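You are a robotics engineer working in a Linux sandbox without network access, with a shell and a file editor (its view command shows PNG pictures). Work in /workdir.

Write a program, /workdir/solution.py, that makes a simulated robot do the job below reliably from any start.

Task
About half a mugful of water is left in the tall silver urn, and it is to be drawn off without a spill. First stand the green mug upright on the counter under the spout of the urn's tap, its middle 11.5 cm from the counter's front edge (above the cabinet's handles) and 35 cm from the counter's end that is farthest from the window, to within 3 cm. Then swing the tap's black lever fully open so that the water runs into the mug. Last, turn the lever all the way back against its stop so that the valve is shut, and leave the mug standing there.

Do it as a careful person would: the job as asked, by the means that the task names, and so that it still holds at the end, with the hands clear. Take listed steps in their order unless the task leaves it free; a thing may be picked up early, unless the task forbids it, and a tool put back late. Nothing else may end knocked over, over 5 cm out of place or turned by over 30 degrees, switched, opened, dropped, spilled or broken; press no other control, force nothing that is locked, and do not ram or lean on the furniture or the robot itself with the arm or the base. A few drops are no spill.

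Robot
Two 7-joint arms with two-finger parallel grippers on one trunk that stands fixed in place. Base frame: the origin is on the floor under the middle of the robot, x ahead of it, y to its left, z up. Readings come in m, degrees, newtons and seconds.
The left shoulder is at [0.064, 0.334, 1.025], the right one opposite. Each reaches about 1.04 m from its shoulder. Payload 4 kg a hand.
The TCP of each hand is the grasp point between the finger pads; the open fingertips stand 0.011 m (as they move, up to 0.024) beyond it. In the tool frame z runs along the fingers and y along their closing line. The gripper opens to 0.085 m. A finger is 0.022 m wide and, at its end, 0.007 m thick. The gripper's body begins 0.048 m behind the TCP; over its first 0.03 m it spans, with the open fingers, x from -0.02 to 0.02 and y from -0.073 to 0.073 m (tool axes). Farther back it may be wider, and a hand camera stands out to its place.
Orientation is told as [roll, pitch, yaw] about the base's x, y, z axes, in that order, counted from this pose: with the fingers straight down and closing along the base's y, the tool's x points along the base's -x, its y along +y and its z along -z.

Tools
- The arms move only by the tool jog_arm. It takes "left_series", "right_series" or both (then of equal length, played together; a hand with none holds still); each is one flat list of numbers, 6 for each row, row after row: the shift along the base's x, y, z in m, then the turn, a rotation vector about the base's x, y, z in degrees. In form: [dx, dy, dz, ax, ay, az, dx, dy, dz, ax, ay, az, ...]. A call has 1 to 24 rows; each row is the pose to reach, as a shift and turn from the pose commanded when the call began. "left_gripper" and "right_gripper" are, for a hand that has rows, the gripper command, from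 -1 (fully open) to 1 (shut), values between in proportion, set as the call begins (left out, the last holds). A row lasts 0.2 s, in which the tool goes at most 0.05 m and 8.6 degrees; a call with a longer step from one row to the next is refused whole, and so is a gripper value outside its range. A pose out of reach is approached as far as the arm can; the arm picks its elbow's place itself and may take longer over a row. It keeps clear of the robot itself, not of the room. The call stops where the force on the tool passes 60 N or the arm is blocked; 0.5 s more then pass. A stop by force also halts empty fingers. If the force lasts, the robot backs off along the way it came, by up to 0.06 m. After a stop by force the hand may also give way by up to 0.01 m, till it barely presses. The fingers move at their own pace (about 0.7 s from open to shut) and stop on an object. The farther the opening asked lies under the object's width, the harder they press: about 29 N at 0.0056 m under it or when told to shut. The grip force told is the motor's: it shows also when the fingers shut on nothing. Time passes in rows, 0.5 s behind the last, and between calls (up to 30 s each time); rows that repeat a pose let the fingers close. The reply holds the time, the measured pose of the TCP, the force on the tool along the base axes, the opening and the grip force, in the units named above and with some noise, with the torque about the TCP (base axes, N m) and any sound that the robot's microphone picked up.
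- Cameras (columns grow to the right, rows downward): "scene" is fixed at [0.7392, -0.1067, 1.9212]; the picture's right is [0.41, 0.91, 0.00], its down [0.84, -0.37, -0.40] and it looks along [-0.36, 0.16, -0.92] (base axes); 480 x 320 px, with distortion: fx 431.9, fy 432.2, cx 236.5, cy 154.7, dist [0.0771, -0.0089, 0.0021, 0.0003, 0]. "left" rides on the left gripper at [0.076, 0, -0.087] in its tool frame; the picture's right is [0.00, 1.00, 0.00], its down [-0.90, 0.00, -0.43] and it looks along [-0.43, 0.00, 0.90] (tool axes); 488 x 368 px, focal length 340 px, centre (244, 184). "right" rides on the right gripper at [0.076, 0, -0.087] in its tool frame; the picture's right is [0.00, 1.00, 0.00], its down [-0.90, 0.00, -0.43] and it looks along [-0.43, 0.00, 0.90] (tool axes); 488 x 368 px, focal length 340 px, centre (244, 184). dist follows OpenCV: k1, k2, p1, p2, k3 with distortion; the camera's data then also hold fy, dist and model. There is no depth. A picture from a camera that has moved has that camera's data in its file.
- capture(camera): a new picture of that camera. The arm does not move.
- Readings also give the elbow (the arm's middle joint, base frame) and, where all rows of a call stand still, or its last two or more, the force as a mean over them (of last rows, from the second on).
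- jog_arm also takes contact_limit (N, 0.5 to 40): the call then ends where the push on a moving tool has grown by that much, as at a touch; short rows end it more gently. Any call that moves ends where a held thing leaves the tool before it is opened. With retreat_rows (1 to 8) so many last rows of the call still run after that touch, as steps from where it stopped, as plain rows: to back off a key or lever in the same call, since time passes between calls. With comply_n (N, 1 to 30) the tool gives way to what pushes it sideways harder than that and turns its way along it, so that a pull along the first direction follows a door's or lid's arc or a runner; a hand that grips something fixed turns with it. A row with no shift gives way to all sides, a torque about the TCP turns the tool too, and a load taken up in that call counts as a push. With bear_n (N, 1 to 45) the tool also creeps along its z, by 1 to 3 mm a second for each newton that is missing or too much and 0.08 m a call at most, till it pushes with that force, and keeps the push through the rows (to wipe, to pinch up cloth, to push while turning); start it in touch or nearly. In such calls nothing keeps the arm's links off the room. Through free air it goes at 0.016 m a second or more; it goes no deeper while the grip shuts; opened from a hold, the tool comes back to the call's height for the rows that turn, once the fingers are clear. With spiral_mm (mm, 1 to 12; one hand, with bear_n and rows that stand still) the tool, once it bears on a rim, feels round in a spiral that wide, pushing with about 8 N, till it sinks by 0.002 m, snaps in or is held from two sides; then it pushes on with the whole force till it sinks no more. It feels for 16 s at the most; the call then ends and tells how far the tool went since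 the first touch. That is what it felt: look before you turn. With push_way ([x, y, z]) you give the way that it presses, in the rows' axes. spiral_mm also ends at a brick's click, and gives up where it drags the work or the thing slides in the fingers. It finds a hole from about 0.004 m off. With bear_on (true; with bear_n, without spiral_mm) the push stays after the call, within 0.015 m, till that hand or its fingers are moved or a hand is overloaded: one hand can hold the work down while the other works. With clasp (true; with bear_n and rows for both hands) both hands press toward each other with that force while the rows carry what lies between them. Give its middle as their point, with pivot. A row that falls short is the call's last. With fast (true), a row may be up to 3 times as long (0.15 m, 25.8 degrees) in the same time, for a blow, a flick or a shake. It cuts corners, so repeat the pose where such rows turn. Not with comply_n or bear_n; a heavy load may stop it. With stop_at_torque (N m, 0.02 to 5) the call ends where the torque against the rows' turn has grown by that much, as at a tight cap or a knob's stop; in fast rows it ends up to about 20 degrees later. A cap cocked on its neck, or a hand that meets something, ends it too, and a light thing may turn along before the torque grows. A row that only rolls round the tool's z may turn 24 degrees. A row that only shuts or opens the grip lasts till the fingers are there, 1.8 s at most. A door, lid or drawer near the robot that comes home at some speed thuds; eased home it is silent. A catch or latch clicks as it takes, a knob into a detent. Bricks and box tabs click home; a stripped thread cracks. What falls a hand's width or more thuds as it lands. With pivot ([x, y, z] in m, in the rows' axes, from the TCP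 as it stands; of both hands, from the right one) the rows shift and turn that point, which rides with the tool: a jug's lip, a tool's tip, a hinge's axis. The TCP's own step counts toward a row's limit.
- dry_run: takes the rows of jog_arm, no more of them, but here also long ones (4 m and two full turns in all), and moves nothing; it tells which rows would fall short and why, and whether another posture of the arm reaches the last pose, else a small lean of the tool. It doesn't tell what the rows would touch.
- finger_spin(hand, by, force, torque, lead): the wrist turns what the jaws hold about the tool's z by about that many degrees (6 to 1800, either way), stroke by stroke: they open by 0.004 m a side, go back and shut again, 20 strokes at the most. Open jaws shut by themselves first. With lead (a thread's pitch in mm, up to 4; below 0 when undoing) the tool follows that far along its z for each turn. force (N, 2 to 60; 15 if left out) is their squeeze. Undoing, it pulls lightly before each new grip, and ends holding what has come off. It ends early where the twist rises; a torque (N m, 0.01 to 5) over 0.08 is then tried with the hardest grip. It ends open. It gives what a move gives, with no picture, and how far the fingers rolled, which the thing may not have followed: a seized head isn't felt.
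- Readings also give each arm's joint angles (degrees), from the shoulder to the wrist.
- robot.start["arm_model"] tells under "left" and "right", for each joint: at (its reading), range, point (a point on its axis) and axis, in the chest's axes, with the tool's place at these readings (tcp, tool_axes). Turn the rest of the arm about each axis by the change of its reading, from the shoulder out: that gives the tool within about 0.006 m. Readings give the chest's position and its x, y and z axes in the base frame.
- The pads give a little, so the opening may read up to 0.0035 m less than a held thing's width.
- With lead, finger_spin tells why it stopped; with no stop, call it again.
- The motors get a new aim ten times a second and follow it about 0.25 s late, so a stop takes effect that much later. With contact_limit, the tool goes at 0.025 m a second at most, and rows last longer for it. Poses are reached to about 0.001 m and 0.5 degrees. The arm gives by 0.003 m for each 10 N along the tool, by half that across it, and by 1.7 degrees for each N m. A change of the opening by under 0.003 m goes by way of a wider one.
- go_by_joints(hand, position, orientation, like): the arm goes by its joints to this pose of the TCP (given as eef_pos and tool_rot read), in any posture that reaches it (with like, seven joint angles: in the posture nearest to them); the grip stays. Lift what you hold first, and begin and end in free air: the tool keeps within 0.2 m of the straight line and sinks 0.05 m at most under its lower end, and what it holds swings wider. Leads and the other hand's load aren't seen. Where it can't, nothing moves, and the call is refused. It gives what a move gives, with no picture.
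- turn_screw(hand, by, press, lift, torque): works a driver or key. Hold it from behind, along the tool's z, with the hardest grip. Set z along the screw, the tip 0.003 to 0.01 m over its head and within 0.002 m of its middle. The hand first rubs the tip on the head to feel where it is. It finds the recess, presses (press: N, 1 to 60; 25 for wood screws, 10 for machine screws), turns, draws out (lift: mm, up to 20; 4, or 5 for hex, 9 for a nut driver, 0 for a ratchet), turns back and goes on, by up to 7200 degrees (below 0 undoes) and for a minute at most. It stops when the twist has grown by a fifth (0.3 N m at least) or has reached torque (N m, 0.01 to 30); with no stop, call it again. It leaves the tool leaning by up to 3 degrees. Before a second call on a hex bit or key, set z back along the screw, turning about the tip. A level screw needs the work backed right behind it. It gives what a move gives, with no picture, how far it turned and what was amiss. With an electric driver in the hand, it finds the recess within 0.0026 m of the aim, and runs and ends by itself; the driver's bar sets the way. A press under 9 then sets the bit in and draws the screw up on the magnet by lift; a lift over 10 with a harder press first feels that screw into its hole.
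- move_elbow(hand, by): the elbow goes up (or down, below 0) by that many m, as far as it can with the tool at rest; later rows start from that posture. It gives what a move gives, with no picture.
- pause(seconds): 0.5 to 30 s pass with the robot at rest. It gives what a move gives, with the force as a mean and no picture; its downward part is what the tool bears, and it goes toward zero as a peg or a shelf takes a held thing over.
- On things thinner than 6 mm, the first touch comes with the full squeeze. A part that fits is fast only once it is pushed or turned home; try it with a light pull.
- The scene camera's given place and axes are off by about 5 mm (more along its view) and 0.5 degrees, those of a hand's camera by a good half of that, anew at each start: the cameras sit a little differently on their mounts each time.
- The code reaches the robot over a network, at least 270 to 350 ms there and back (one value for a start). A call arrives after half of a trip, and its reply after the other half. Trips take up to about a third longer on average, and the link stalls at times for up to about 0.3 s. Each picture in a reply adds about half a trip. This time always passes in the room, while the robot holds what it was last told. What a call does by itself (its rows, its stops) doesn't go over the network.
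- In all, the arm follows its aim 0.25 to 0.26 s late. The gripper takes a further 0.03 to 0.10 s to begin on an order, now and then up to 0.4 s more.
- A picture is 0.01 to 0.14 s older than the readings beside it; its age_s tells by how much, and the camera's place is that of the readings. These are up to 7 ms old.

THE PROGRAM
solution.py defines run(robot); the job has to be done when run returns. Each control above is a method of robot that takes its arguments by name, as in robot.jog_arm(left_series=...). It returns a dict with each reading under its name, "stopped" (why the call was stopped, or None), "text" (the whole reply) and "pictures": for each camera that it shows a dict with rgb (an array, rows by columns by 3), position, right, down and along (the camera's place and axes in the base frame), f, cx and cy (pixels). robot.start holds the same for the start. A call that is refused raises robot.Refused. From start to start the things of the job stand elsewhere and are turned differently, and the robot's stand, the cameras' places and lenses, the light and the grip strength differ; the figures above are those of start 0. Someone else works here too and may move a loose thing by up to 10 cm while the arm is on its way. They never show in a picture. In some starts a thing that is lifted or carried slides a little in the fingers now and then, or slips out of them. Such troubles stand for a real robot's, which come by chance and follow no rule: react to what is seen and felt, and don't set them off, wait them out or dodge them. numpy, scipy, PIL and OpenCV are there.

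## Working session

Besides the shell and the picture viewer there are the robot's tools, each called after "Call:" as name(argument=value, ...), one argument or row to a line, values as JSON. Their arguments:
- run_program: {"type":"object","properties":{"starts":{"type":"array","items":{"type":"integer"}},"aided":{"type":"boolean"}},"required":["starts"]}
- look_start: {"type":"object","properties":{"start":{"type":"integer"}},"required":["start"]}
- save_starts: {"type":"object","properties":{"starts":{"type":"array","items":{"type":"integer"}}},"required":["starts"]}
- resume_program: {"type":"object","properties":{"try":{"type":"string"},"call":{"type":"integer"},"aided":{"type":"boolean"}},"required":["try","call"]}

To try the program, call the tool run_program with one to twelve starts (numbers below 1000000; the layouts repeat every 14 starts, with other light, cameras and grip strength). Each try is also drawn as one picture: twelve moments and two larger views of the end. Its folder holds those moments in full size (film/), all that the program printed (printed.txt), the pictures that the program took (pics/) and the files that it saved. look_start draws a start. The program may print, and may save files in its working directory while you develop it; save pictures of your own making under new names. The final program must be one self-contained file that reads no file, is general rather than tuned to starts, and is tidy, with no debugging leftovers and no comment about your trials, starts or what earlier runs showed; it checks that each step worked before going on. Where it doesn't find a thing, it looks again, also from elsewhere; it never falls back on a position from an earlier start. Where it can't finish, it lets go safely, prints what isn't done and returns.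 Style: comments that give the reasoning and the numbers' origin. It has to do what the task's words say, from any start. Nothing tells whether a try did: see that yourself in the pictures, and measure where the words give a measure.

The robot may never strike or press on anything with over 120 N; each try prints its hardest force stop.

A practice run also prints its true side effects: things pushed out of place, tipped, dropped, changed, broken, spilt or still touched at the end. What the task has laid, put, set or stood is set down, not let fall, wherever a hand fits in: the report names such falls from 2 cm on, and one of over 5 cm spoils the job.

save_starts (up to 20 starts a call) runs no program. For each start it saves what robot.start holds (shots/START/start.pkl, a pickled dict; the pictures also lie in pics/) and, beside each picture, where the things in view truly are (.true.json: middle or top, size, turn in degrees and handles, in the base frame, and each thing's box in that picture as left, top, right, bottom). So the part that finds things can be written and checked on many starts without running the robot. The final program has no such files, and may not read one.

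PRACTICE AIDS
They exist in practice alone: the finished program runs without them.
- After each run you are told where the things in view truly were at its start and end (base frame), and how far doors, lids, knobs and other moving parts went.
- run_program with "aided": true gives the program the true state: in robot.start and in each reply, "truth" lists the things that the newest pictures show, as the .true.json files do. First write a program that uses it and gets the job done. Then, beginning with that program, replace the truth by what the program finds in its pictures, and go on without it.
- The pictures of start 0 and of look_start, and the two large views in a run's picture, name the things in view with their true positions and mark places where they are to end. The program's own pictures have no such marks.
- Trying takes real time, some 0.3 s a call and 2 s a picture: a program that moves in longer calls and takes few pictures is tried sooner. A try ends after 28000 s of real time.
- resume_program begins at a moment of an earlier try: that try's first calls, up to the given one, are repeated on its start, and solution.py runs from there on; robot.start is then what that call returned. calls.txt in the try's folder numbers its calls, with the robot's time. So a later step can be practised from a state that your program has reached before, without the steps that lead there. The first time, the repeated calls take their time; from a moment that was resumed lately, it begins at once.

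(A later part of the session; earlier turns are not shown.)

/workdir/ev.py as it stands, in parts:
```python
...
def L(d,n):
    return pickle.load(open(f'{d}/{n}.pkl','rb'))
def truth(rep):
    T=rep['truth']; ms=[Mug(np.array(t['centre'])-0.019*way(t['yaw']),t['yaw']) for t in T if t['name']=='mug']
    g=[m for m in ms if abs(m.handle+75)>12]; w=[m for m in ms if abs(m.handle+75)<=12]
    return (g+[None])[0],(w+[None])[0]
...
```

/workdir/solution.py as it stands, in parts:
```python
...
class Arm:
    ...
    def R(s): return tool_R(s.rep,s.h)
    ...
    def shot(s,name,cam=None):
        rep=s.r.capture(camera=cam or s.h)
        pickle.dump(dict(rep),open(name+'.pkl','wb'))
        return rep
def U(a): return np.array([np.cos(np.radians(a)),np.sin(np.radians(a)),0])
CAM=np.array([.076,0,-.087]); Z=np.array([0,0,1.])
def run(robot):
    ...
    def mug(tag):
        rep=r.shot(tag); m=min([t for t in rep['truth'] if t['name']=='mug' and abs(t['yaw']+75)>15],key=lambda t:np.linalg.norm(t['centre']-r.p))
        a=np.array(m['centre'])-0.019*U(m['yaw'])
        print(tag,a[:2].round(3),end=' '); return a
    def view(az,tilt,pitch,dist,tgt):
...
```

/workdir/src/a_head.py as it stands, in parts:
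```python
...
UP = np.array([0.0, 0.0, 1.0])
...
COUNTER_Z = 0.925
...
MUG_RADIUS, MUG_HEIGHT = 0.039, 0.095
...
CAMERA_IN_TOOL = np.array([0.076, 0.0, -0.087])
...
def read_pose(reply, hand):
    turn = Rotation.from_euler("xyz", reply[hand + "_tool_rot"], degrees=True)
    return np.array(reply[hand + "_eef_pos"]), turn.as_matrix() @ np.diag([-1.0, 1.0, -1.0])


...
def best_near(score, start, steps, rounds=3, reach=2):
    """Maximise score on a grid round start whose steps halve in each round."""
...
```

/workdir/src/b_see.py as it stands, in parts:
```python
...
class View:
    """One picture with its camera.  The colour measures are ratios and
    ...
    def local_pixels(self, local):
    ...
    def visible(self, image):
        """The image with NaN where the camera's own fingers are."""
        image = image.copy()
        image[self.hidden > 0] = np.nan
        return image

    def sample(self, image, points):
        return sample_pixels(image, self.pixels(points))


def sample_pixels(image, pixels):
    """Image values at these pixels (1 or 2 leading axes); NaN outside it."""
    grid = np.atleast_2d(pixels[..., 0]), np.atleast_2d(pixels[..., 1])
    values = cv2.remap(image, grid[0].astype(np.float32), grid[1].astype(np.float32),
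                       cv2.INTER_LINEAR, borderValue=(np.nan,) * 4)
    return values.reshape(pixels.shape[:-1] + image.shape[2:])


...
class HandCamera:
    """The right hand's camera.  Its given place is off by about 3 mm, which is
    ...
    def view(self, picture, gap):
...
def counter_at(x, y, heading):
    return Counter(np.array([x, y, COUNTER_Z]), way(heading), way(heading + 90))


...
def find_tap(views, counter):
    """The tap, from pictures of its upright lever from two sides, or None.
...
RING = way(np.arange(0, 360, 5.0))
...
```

View /workdir/v/a.png

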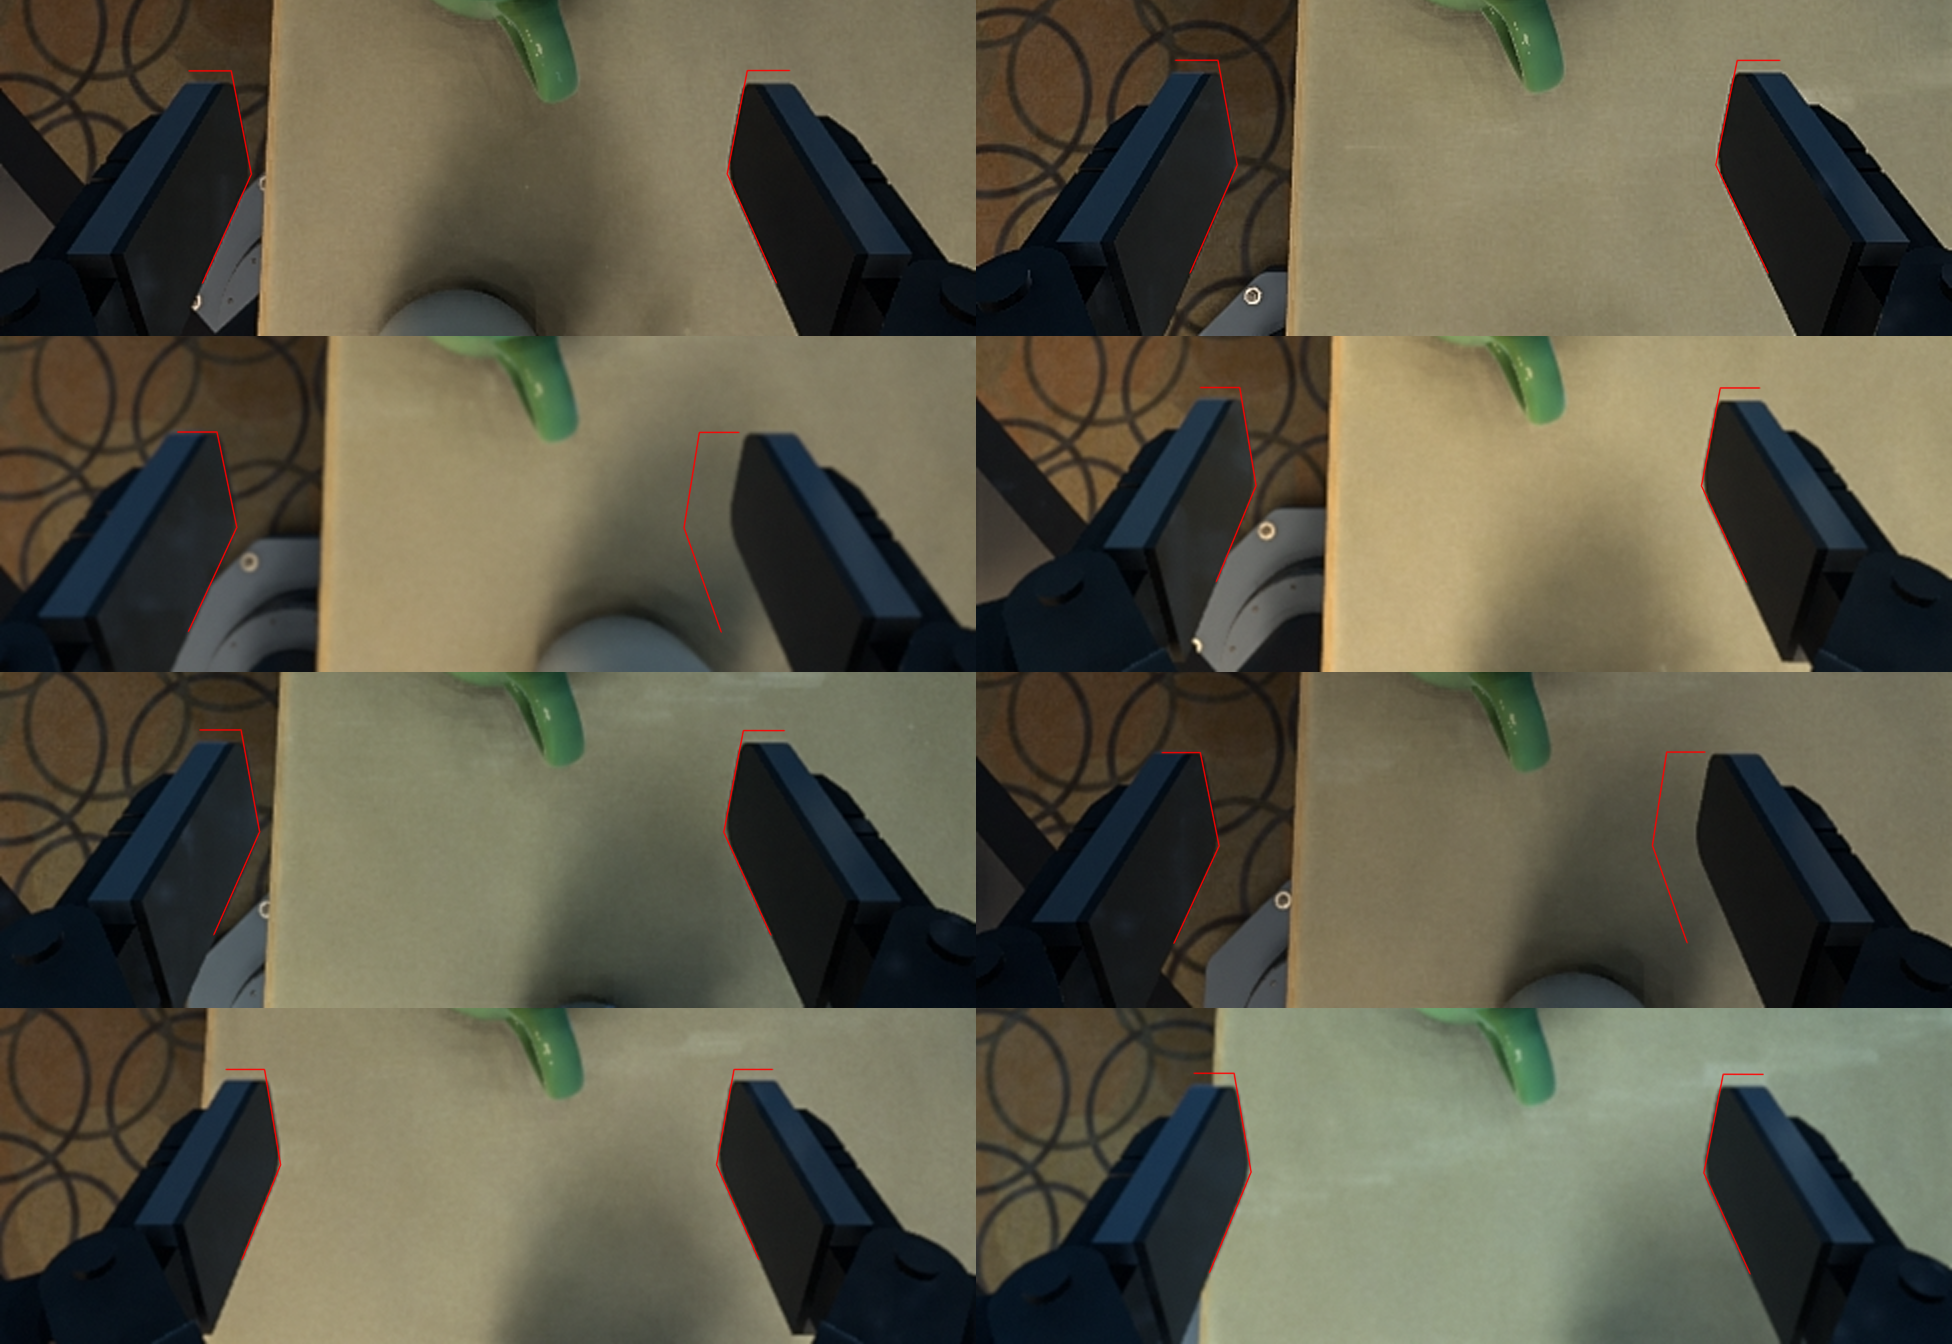

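```bash
cd /workdir; cat > t.py <<'E'
import pickle,glob
exec(open('ev.py').read().split("if __name__")[0])
np.set_printoptions(precision=2)
print(L('runs/007_start11','far').keys())
for i in range(14):
    rep=L(f'shots/{i}','start')
    o=[]
    for h in ('right','left'):
        v=View(rep['pictures'][h]); p,R=read_pose(rep,h)
        N=np.array([[0,1,0],[-np.cos(np.radians(25.5)),0,-np.sin(np.radians(25.5))],[-np.sin(np.radians(25.5)),0,np.cos(np.radians(25.5))]])
        o+=[(v.eye-p)@R*1000,Rotation.from_matrix((v.axes@R)@N.T).as_rotvec(degrees=True),rep[h+'_tool_rot']]
    print(i,*o)
d='runs/007_start12'
ims=[]
for n in ('tap-5','tap-45'):
    im=L(d,n)['pictures']['right']['rgb']
    g=(255*(im/255.)**0.6).astype(np.uint8)
    ims.append(np.hstack([cv2.resize(g[220:368,0:150],None,fx=5,fy=5,interpolation=cv2.INTER_CUBIC),cv2.resize(g[220:368,338:488],None,fx=5,fy=5,interpolation=cv2.INTER_CUBIC)]))
cv2.imwrite('v/b.png',np.vstack(ims)[...,::-1])
E
python t.py
```

```text
dict_keys(['stopped', 'text', 'taken', 'truth', 'pictures'])
0 [ 75.7  -0.9 -85.3] [ 0.03 -0.07 -0.04] [0.0, 0.0, 0.0] [ 76.1   0.3 -86.6] [ 0.03 -0.08 -0.01] [0.0, 0.0, 0.0]
1 [ 75.9  -0.8 -85.5] [-0.02  0.02 -0.05] [0.0, 0.0, 0.0] [ 75.9   0.3 -85.6] [ 0.   -0.   -0.06] [0.0, 0.0, 0.0]
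2 [ 77.4  -0.5 -84.8] [ 0.02 -0.03  0.06] [0.0, 0.0, 0.0] [ 75.8  -0.1 -86.7] [ 0.04 -0.02  0.1 ] [0.0, 0.0, 0.0]
3 [ 75.4  -0.7 -85.1] [-0.03 -0.03 -0.02] [0.0, 0.0, 0.0] [ 76.4   0.4 -86.4] [-0.03 -0.02 -0.01] [0.0, 0.0, 0.0]
4 [ 76.1  -1.  -85.9] [-0.06  0.01 -0.07] [0.0, 0.0, 0.0] [ 76.    0.  -86.5] [-0.05  0.02 -0.07] [0.0, 0.0, 0.0]
5 [ 76.8   0.7 -85.3] [-0.06 -0.02 -0.06] [0.0, 0.0, 0.0] [ 76.65  -0.4  -86.73] [-0.08  0.01 -0.03] [0.0, -0.1, 0.0]
6 [ 77.6  -0.5 -84.8] [ 0.02 -0.02  0.01] [0.0, 0.0, 0.0] [ 76.   -0.3 -86.8] [-0.01 -0.03  0.01] [0.0, 0.0, 0.0]
7 [ 75.2   0.8 -84.3] [-0.04 -0.03  0.  ] [0.0, 0.0, 0.0] [ 77.1  -0.2 -86.7] [-0.06 -0.02 -0.  ] [0.0, 0.0, 0.0]
8 [ 75.5  -0.9 -85.1] [ 0.    0.06 -0.01] [0.0, 0.0, 0.0] [ 76.3   0.2 -86.5] [ 0.    0.06 -0.01] [0.0, 0.0, 0.0]
9 [ 75.3  -0.9 -84.9] [-0.04  0.01  0.11] [0.0, 0.0, 0.0] [ 76.3   0.4 -86.7] [-0.04 -0.    0.12] [0.0, 0.0, 0.0]
10 [ 75.2   0.3 -85.3] [ 0.01  0.06 -0.01] [0.0, 0.0, 0.0] [ 76.5   0.4 -86.6] [0.02 0.05 0.02] [0.0, 0.0, 0.0]
11 [ 75.6   0.2 -85.1] [-0.04 -0.   -0.03] [0.0, 0.0, 0.0] [ 76.6   0.5 -86.6] [-0.02 -0.03 -0.03] [0.0, 0.0, 0.0]
12 [ 77.3  -0.4 -85.7] [ 0.   -0.03  0.02] [0.0, 0.0, 0.0] [ 76.   -0.2 -86.8] [-0.01 -0.03 -0.01] [0.0, 0.0, 0.0]
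13 [ 76.8  -0.9 -84.9] [ 0.06 -0.11  0.07] [0.0, 0.0, 0.0] [ 76.    0.  -86.6] [ 0.05 -0.1   0.05] [0.0, 0.0, 0.0]
```

View /workdir/v/b.png

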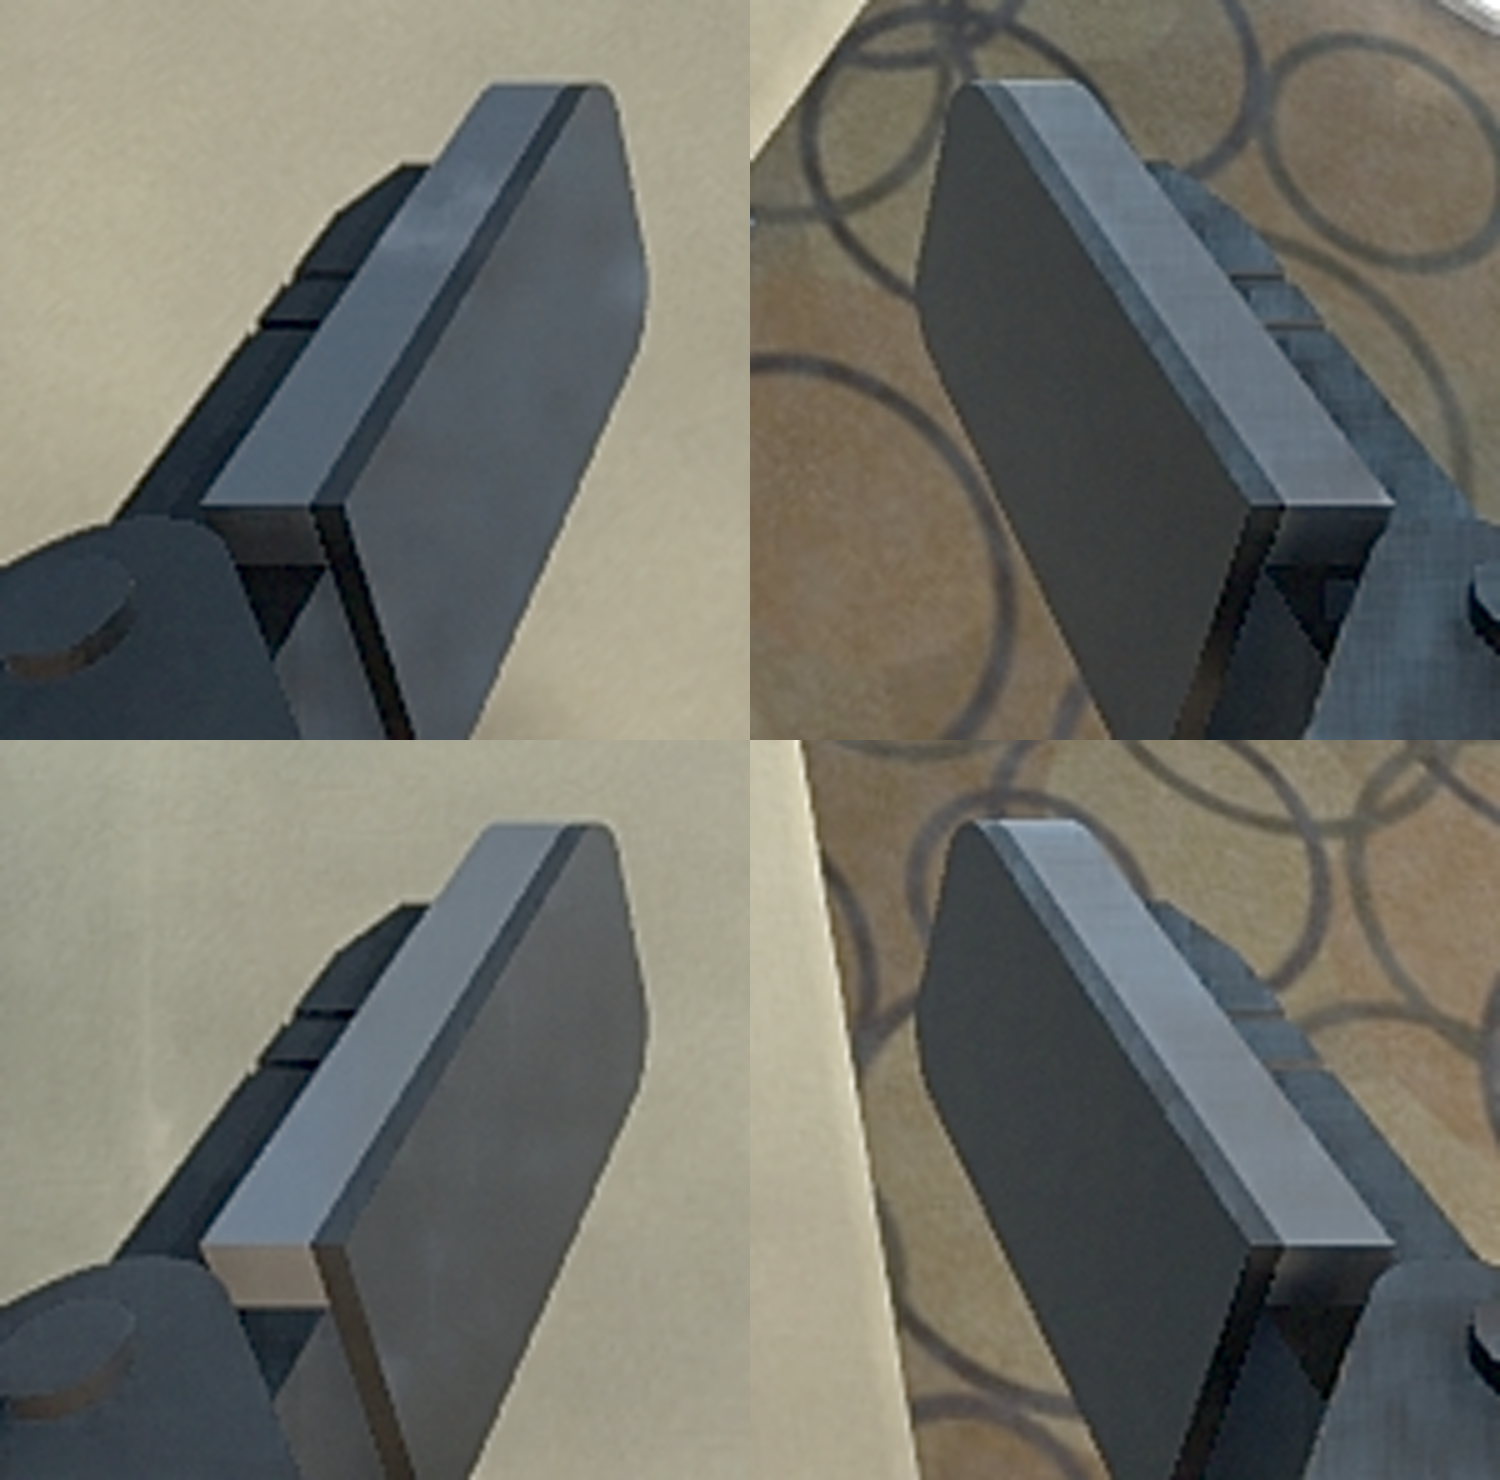

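```bash
cd /workdir; cp solution.py collect.py; python - <<'E'
s=open('collect.py').read()
s=s.replace("""        pickle.dump(dict(rep),open(name+'.pkl','wb'))
        return rep""","""        pic=rep['pictures'][cam or s.h]
        if cam is None: print(name,((np.array(pic['position'])-s.p)@s.R*1000).round(1),((np.array(pic['position'])-s.p-s.R@CAM)*1000).round(1))
        pickle.dump({**s.rep,**rep},open(name+'.pkl','wb'))
        return rep""").replace("print(tag,a[:2].round(3),end=' '); ","")
open('solution.py','w').write(s)
E
```

```text
(no output)
```

Call:
run_program(
  starts=[4,8,10,13],
  aided=true,
)

```text
start 4: the program ran to its end; ended at 35 s after 19 calls; force stops 0; side effects: none; picture: runs/008_start4/film.png
truly, at the start (base frame, m): mug middle [0.536, 0.118, 0.972], turned -115.0 degrees; tea counter top [0.601, 0.035, 0.925], turned -135.0 degrees; urn tap lever middle [0.624, -0.225, 1.098], turned to 0.0 degrees (shut 0.0, open 60.0); mug middle [0.458, -0.048, 0.972], turned -75.0 degrees
truly, at the end (base frame, m): mug middle [0.536, 0.118, 0.972], turned -115.0 degrees; tea counter top [0.601, 0.035, 0.925], turned -135.0 degrees; urn tap lever middle [0.624, -0.225, 1.098], turned to 0.0 degrees (shut 0.0, open 60.0); mug middle [0.458, -0.048, 0.972], turned -75.0 degrees; urn heat dial middle [0.691, -0.19, 0.976], turned to 180.0 degrees (shut 180.0, open 0.0)
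truly, parts that move: urn tap lever turns from 0 (shut) to 60 (open) degrees: 0 at the start, 0 to 0 on the way, 0 at the end; urn heat dial turns from 180 (shut) to 0 (open) degrees: 180 at the start, 180 to 180 on the way, 180 at the end; wooden cabinet drawer slides from 0 (shut) to 475 (open) mm: 0 at the start, 0 to 0 on the way, 0 at the end
[0.2459 0.5089 1.2199] [-0.0277, 0.5372, 1.3802]
survey [ 75.7   1.  -86. ] [ 0.5 -0.9 -1. ]
tap-5 [ 75.6   0.8 -85.6] [ 0.9 -0.9 -1.2]
tap-45 [ 76.    0.3 -85.2] [ 0.8 -1.2 -1.1]
far [ 75.    1.  -85.7] [ 0.6 -0.7 -1.6]
near [ 75.6   1.  -86.4] [ 0.8 -0.7 -0.8]
near2 [ 75.6   0.9 -86. ] [ 0.8 -0.5 -1.1]
around [ 75.3   0.6 -85.9] [ 0.4 -0.4 -1.3]

start 8: the program ran to its end; ended at 34 s after 19 calls; force stops 0; side effects: none; picture: runs/008_start8/film.png
truly, at the start (base frame, m): mug middle [0.564, 0.176, 0.972], turned -115.0 degrees; tea counter top [0.53, 0.106, 0.925], turned -135.0 degrees; urn tap lever middle [0.554, -0.154, 1.098], turned to 0.0 degrees (shut 0.0, open 60.0); mug middle [0.389, 0.079, 0.972], turned -75.0 degrees; urn heat dial middle [0.62, -0.119, 0.976], turned to 180.0 degrees (shut 180.0, open 0.0); urn middle [0.681, -0.214, 1.2], turned -115.0 degrees; urn lid middle [0.704, -0.225, 1.492], turned -115.0 degrees
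truly, at the end (base frame, m): mug middle [0.564, 0.176, 0.972], turned -115.0 degrees; tea counter top [0.53, 0.106, 0.925], turned -135.0 degrees; urn tap lever middle [0.554, -0.154, 1.098], turned to 0.0 degrees (shut 0.0, open 60.0); mug middle [0.389, 0.079, 0.972], turned -75.0 degrees; urn cord middle [0.811, 0.088, 0.945]; urn plug middle [0.868, 0.218, 1.07], turned -45.0 degrees; urn heat dial middle [0.62, -0.119, 0.976], turned to 180.0 degrees (shut 180.0, open 0.0); urn middle [0.681, -0.214, 1.2], turned -115.0 degrees
truly, parts that move: urn tap lever turns from 0 (shut) to 60 (open) degrees: 0 at the start, 0 to 0 on the way, 0 at the end; urn heat dial turns from 180 (shut) to 0 (open) degrees: 180 at the start, 180 to 180 on the way, 180 at the end; wooden cabinet drawer slides from 0 (shut) to 475 (open) mm: 0 at the start, 0 to 0 on the way, 0 at the end
[0.247  0.5097 1.2184] [-0.0292, 0.537, 1.379]
survey [ 75.8   0.8 -85.6] [ 0.7 -0.6 -1.4]
tap-5 [ 75.4   0.3 -85.1] [ 1.2 -0.4 -1.6]
tap-45 [ 75.7   0.3 -84.9] [ 0.9 -1.3 -1.4]
far [ 75.5   0.1 -85.7] [ 0.3  0.2 -1.3]
near [ 75.2   1.2 -85.7] [ 0.9 -0.8 -1.6]
near2 [ 75.3   0.9 -85.8] [ 0.7 -0.6 -1.4]
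around [ 75.5   0.8 -85.5] [ 0.9 -0.3 -1.6]

start 10: the program ran to its end; ended at 36 s after 19 calls; force stops 0; side effects: none; picture: runs/008_start10/film.png
truly, at the start (base frame, m): mug middle [0.593, 0.107, 0.972], turned -115.0 degrees; tea counter top [0.53, 0.106, 0.925], turned -135.0 degrees; urn tap lever middle [0.554, -0.154, 1.098], turned to 0.0 degrees (shut 0.0, open 60.0); mug middle [0.415, -0.005, 0.972], turned -75.0 degrees; urn heat dial middle [0.62, -0.119, 0.976], turned to 180.0 degrees (shut 180.0, open 0.0); urn middle [0.681, -0.214, 1.2], turned -115.0 degrees
truly, at the end (base frame, m): mug middle [0.593, 0.107, 0.972], turned -115.0 degrees; tea counter top [0.53, 0.106, 0.925], turned -135.0 degrees; urn tap lever middle [0.554, -0.154, 1.098], turned to 0.0 degrees (shut 0.0, open 60.0); urn cord middle [0.811, 0.088, 0.945]; mug middle [0.415, -0.005, 0.972], turned -75.0 degrees; urn heat dial middle [0.62, -0.119, 0.976], turned to 180.0 degrees (shut 180.0, open 0.0); urn plug middle [0.868, 0.218, 1.07], turned -45.0 degrees; urn middle [0.681, -0.214, 1.2], turned -115.0 degrees
truly, parts that move: urn tap lever turns from 0 (shut) to 60 (open) degrees: 0 at the start, 0 to 0 on the way, 0 at the end; urn heat dial turns from 180 (shut) to 0 (open) degrees: 180 at the start, 180 to 180 on the way, 180 at the end; wooden cabinet drawer slides from 0 (shut) to 475 (open) mm: 0 at the start, 0 to 0 on the way, 0 at the end
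[0.2437 0.5097 1.2191] [-0.0363, 0.5395, 1.378]
survey [ 76.6   0.8 -85.3] [ 1.5 -0.3 -1.2]
tap-5 [ 75.8  -0.5 -84.9] [ 1.7  0.4 -1.3]
tap-45 [ 75.3  -0.7 -85.3] [ 1.2 -0.2 -1.6]
far [ 76.2   1.3 -84.4] [ 2.1  0.3 -2. ]
near [ 76.    0.4 -85. ] [ 1.   0.5 -1.6]
near2 [ 75.9   0.8 -85. ] [ 1.3  0.2 -1.7]
around [ 76.    0.5 -84.9] [ 1.2  0.5 -1.8]

start 13: the program ran to its end; ended at 35 s after 19 calls; force stops 0; side effects: none; picture: runs/008_start13/film.png
truly, at the start (base frame, m): mug middle [0.538, 0.151, 0.972], turned -115.0 degrees; tea counter top [0.566, 0.071, 0.925], turned -135.0 degrees; urn tap lever middle [0.589, -0.19, 1.098], turned to 0.0 degrees (shut 0.0, open 60.0); mug middle [0.432, -0.021, 0.972], turned -75.0 degrees; urn heat dial middle [0.655, -0.155, 0.976], turned to 180.0 degrees (shut 180.0, open 0.0)
truly, at the end (base frame, m): mug middle [0.603, 0.128, 0.972], turned -113.0 degrees; tea counter top [0.566, 0.071, 0.925], turned -135.0 degrees; urn tap lever middle [0.589, -0.19, 1.098], turned to 0.0 degrees (shut 0.0, open 60.0); mug middle [0.432, -0.021, 0.972], turned -75.0 degrees; urn cord middle [0.847, 0.053, 0.945]; urn heat dial middle [0.655, -0.155, 0.976], turned to 180.0 degrees (shut 180.0, open 0.0); urn middle [0.716, -0.249, 1.2], turned -115.0 degrees
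truly, parts that move: urn tap lever turns from 0 (shut) to 60 (open) degrees: 0 at the start, 0 to 0 on the way, 0 at the end; urn heat dial turns from 180 (shut) to 0 (open) degrees: 180 at the start, 180 to 180 on the way, 180 at the end; wooden cabinet drawer slides from 0 (shut) to 475 (open) mm: 0 at the start, 0 to 0 on the way, 0 at the end
[0.2442 0.5103 1.2186] [-0.0343, 0.5385, 1.3804]
survey [ 74.9   0.8 -85.6] [-0.  -0.9 -1.8]
tap-5 [ 74.9   0.7 -85.9] [ 0.2 -0.7 -1.6]
tap-45 [ 75.4   0.3 -85.7] [ 0.3 -0.7 -1.2]
far [ 74.3   0.4 -85.7] [-0.2 -0.7 -2. ]
near [ 74.4   0.2 -85.8] [-0.3 -0.6 -1.9]
near2 [ 74.6   0.5 -86.2] [-0.1 -0.9 -1.5]
around [ 74.5   0.5 -86.2] [-0.2 -0.9 -1.5]
```

```bash
cd /workdir; cat > t.py <<'E'
import pickle,glob
exec(open('ev.py').read().split("if __name__")[0])
np.set_printoptions(precision=1)
def votes(image,corners,cap,width):
    pixels,normals=[],[]
    for a,b in zip(corners,corners[1:]):
        length=np.linalg.norm(b-a); count=max(1,int(length/1.5))
        pixels.append(a+(b-a)*(np.arange(count)[:,None]+0.5)/count); normals.append(np.tile([b[1]-a[1],a[0]-b[0]],(count,1))/length)
    pixels,normals=np.vstack(pixels),width*np.vstack(normals)
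    return np.nan_to_num(np.tanh((sample_pixels(image,pixels+normals)-sample_pixels(image,pixels-normals))/cap))
S=[]
def cal(pics,R0,r=0.005,tipz=0.011,gap=0.0853):
    views=[View(p) for p in pics]
    img=np.mean([1.5*v.colour[...,0]-0.5*v.colour[...,2] for v in views],axis=0)
    y=gap/2; pts=[[-0.011,y,-0.012]]
    for a in np.radians([180,150,120,90]): pts.append([-0.011+r+r*np.cos(a),y,tipz-r+r*np.sin(a)])
    for a in np.radians([90,62,34]): pts.append([0.011-r+r*np.cos(a),y,tipz-r+r*np.sin(a)])
    pts.append([pts[-1][0],y+0.007,pts[-1][2]]); pts.append([0.011,y+0.007,0.003]); tip=np.array(pts)
    T=views[0].axes@R0
    lines=[(t-CAMERA_IN_TOOL)@T.T for t in (tip,tip[::-1]*[1,-1,1])]
    shift=np.zeros(3)
    for width,step,reach in ((6,0.002,6),(3,0.001,2),(1.3,0.0005,2),(1.3,0.0002,2)):
        im=cv2.GaussianBlur(img,(0,0),width/2) if width>2 else img
        sc=lambda s:np.mean([votes(im,views[0].local_pixels(l+s),1.5,width).mean() for l in lines])
        shift,q=best_near(sc,shift,[step]*3,rounds=1,reach=reach)
    return shift,q,[views[0].local_pixels(l+shift) for l in lines]
ims=[]
for d in sorted(glob.glob('runs/007*')+glob.glob('runs/008*')):
    st=L(d,'start'); cam=HandCamera(st)
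    P={n:L(d,n)['pictures']['right'] for n in ('survey','tap-5','tap-45','far','near','near2','around')}
    sh,q,px=cal([st['pictures']['right'],P['survey'],P['tap-5'],P['tap-45']],read_pose(st,'right')[1])
    cam.shift=sh; S.append(sh)
    V={n:cam.view(p,0.0853) for n,p in P.items()}
    out=[]
    for n in ('far','near2'):
        G,_=truth(L(d,n)); view=V[n]; lip = view.visible(view.green - 0.5 * view.light)
        def score(foot):
            rim = foot + MUG_HEIGHT * UP
            step = view.sample(lip, rim + 0.0385 * RING) - view.sample(lip, rim + 0.0362 * RING)
            return np.nan_to_num(np.tanh(step / 0.4)).mean()
        f0=np.array([*G.foot[:2],COUNTER_Z])
        foot, _ = best_near(score, f0, [0.002] * 3, rounds=1, reach=4)
        foot, quality = best_near(score, foot, [0.001] * 3)
        out+=[view.axes@(foot-f0)*1000,round(quality,2)]
    ctr=np.array([t for t in st['truth'] if t['name']=='tea counter'][0]['top']); corner=ctr+[-0.3338,-0.0758,0]; piv=ctr+[0.0237,-0.2602,0]
    tap=find_tap([V['tap-5'],V['tap-45']],counter_at(*corner[:2],-45))
    print(d[5:],sh*1000,round(q,2),*out,tap and (tap.foot-piv)*1000)
    big=cv2.resize(P['far']['rgb'],None,fx=3,fy=3,interpolation=cv2.INTER_CUBIC)
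    for p in px: cv2.polylines(big,[((p*3+1)*16).astype(np.int32)],False,(255,0,0),1,cv2.LINE_AA,4)
    ims.append(np.hstack([big[640:1060,200:480],big[640:1060,1000:1280]]))
print(np.mean(S,0)*1000,np.std(S,0)*1000)
cv2.imwrite('v/a.png',np.vstack([np.hstack(ims[i:i+3]) for i in range(0,9,3)])[...,::-1])
E
time python t.py
```

```text
007_start11 [ 0.   0.5 -3.8] 0.55 [ 1.2  0.2 -2.1] 0.82 [ 0.9  0.1 -0.8] 0.89 None
007_start12 [ 2.2 -1.2 -4.5] 0.53 [ 0.2  2.1 -3.7] 0.86 [ 0.   1.5 -1.5] 0.88 [ 0.6 -1.3 -2.2]
007_start18 [-1.2  2.  -7.5] 0.44 [ 0.4  2.9 -2. ] 0.72 [ 0.2  2.  -0.1] 0.76 [ 1.2 -1.3 -4.5]
007_start2 [ 2.7 -1.3  4.3] 0.46 [-0.5  1.5 -2.5] 0.72 [-0.4  1.  -0.2] 0.78 [ 0.4 -2.  -3.4]
007_start27 [ 1.  -1.2 -0.8] 0.48 [-0.7  2.4 -2.9] 0.8 [-0.7  1.6 -1. ] 0.86 [-7.6  3.4  2.6]
007_start5 [-1.5  0.2 -3.5] 0.53 [-0.2  1.5 -2.8] 0.83 [-0.2  0.8 -0.6] 0.86 [ 0.2 -0.1 -3.4]
007_start7 [2.  0.5 7.5] 0.45 [ 0.9  0.3 -1.6] 0.77 [ 0.9 -0.5  0.3] 0.81 [ 1.9 -0.6 -4.9]
007_start9 [2.3 0.7 2.5] 0.45 [ 1.2  1.  -4. ] 0.73 [ 1.2  0.7 -1.1] 0.79 [ 1.3 -1.9 -3. ]
008_start10 [-0.8 -0.7 -3.5] 0.5 [ 1.8  0.8 -1.4] 0.81 [ 1.6  0.1 -0.3] 0.85 [-5.2  2.9  2.6]
008_start13 [-1.5  1.  -0.7] 0.52 [ 0.5  1.5 -2.8] 0.82 [ 0.3  1.6 -1. ] 0.87 [ 1.2 -0.9 -3. ]
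008_start4 [-4.  -2.2  6.8] 0.41 [ 2.3  2.1 -3.4] 0.74 [ 1.9  1.1 -1. ] 0.78 [ 1.6 -2.  -3.7]
008_start8 [-4.   3.5 -1.8] 0.49 [ 1.   2.  -3.1] 0.8 [ 0.9  1.1 -0.7] 0.83 [ 2.4 -1.3 -4.1]
[-0.2  0.1 -0.4] [2.2 1.5 4.5]
real	0m19.123s
user	0m18.354s
sys	0m0.270s
```

View /workdir/v/a.png

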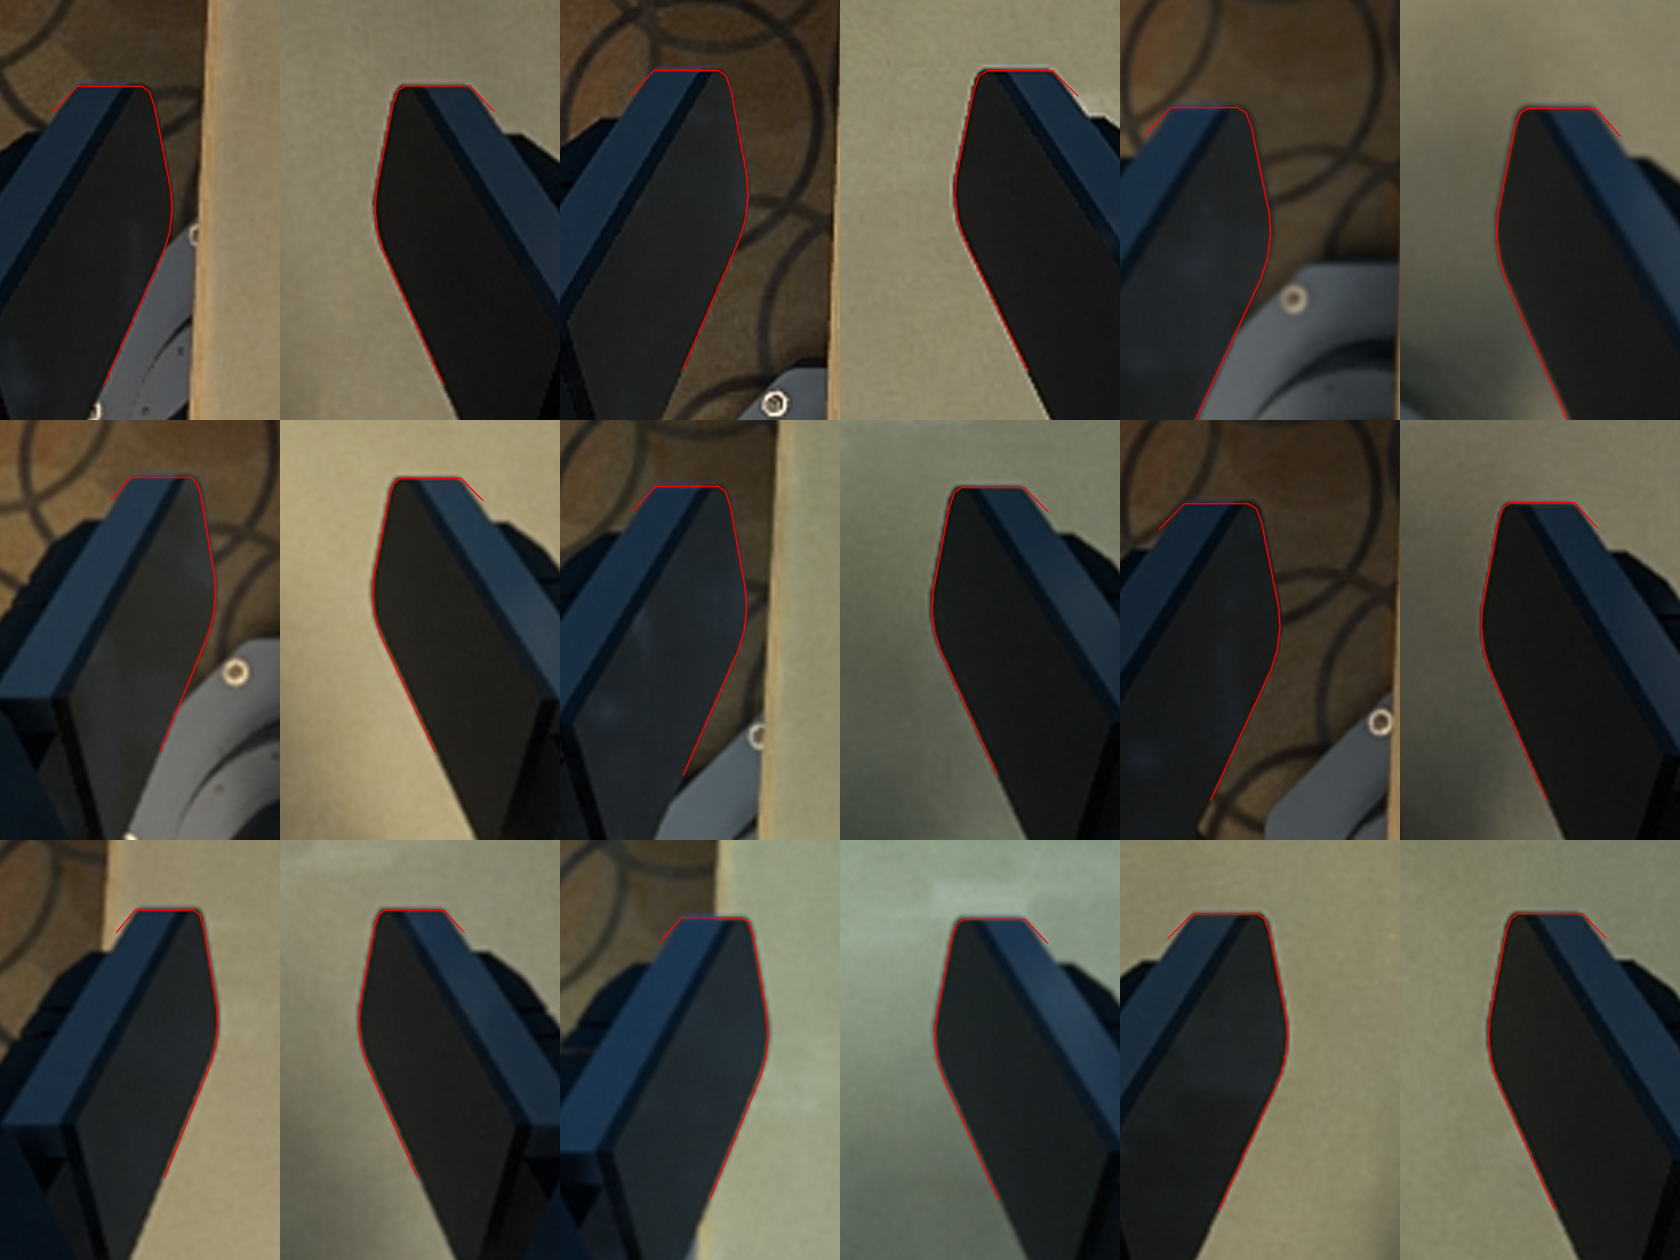

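```bash
cd /workdir; python - <<'E'
import pickle
st=pickle.load(open('runs/008_start8/survey.pkl','rb'))
for t in st['truth']: print(t)
E
ls shots/0 shots/0/pics; cat shots/0/pics/*scene*.true.json | head -60 | tr -d '\n ' | cut -c1-1500
```

```text
{'name': 'mug', 'centre': [0.564, 0.176, 0.972], 'size': [0.116, 0.078, 0.095], 'yaw': -115.0, 'tilt': 0, 'foot_top_z': [0.925, 1.02], 'handles': [[0.541, 0.128, 0.98]]}
{'name': 'tea counter', 'top': [0.53, 0.106, 0.925], 'size': [0.52, 0.32], 'yaw': -135.0}
{'name': 'urn tap lever', 'centre': [0.554, -0.154, 1.098], 'handles': [[0.554, -0.154, 1.111]], 'moves': 'turns', 'axis': [-0.42, -0.91, 0.0], 'pivot': [0.554, -0.154, 1.073], 'now': 0.0, 'shut_open': [0.0, 60.0]}
{'name': 'mug', 'centre': [0.389, 0.079, 0.972], 'size': [0.116, 0.078, 0.095], 'yaw': -75.0, 'tilt': 0, 'foot_top_z': [0.925, 1.02], 'handles': [[0.403, 0.027, 0.98]]}
{'name': 'urn lid', 'centre': [0.704, -0.225, 1.492], 'size': [0.256, 0.256, 0.057], 'yaw': -115.0, 'tilt': 0, 'foot_top_z': [1.463, 1.521], 'handles': [[0.704, -0.225, 1.513]]}
{'name': 'urn heat dial', 'centre': [0.62, -0.119, 0.976], 'handles': [[0.621, -0.121, 0.976]], 'moves': 'turns', 'axis': [-0.62, 0.78, 0.0], 'pivot': [0.626, -0.128, 0.976], 'now': 180.0, 'shut_open': [180.0, 0.0]}
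shots/0:
pics
start.pkl

shots/0/pics:
000_left.json
000_left.png
000_left.true.json
000_right.json
000_right.png
000_right.true.json
000_scene.json
000_scene.png
000_scene.true.json
{"time_s":0.0,"things":[{"name":"mug","centre":[0.487,0.146,0.972],"size":[0.116,0.078,0.095],"yaw":-115.0,"tilt":0,"foot_top_z":[0.925,1.02],"handles":[[0.464,0.097,0.98]],"box":[263,165,316,211]},{"name":"teacounter","top":[0.53,0.035,0.925],"size":[0.52,0.32],"yaw":-135.0},{"name":"urntaplever","centre":[0.554,-0.225,1.098],"handles":[[0.554,-0.225,1.111]],"moves":"turns","axis":[-0.42,-0.91,0.0],"pivot":[0.554,-0.225,1.073],"now":0.0,"shut_open":[0.0,60.0],"box":[124,270,139,281]},{"name":"mug","centre":[0.386,0.005,0.972],"size":[0.116,0.078,0.095],"yaw":-75.0,"tilt":0,"foot_top_z":[0.925,1.02],"handles":[[0.4,-0.046,0.98]],"box":[194,147,238,192]},{"name":"urnheatdial","centre":[0.62,-0.19,0.976],"handles":[[0.621,-0.192,0.976]],"moves":"turns","axis":[-0.62,0.78,0.0],"pivot":[0.626,-0.198,0.976],"now":180.0,"shut_open":[180.0,0.0],"box":[162,300,178,316]},{"name":"urn","centre":[0.681,-0.284,1.2],"size":[0.331,0.299,0.551],"yaw":-115.0,"tilt":0,"foot_top_z":[0.925,1.476],"handles":[[0.639,-0.435,1.421],[0.769,-0.156,1.421]],"box":[123,273,182,321]}]}
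```

View /workdir/start0/pics/000_scene.png

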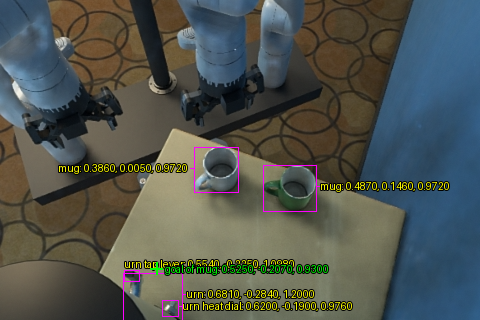

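```bash
cd /workdir; ls runs/006_start6/*.pkl | xargs -n1 basename | tr '\n' ' '; cat pk.py; python pk.py w.png 4 1 runs/006_start6/{survey,tap-40,staged,placed,prelever,water0,water1,water2,water3,water5,water9,shut0}.pkl; ls v | head -50
```

```text
carry1.pkl carry2.pkl down.pkl far.pkl grip.pkl in.pkl lever.pkl lift.pkl near.pkl open.pkl open0.pkl placed.pkl prelever.pkl regrip.pkl scene.pkl scene2.pkl shut.pkl shut0.pkl staged.pkl survey.pkl swing-15.pkl swing72.pkl tap-40.pkl tap0.pkl water0.pkl water1.pkl water2.pkl water3.pkl water4.pkl water5.pkl water6.pkl water7.pkl water8.pkl water9.pkl import sys,cv2,numpy as np,pickle,os
out,nc,sc=sys.argv[1],int(sys.argv[2]),float(sys.argv[3]); ims=[]
for f in sys.argv[4:]:
    if not os.path.exists(f): continue
    r=list(pickle.load(open(f,'rb'))['pictures'].values())[0]['rgb'][:,:,::-1]; im=np.zeros((368,488,3),np.uint8)
    im[:r.shape[0],:r.shape[1]]=r
    im=cv2.resize(im,None,fx=sc,fy=sc,interpolation=cv2.INTER_CUBIC if sc>=1 else cv2.INTER_AREA)
    cv2.putText(im,f[5:],(3,12),0,0.4,(0,255,255),1); ims.append(im)
while len(ims)%nc: ims.append(ims[0]*0)
cv2.imwrite(out,np.vstack([np.hstack(ims[i:i+nc]) for i in range(0,len(ims),nc)]))
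a.png
b.png
m0.png
m1.png
m2.png
m3.png
```

```bash
cd /workdir; mv w.png v/w.png
```

```text
(no output)
```

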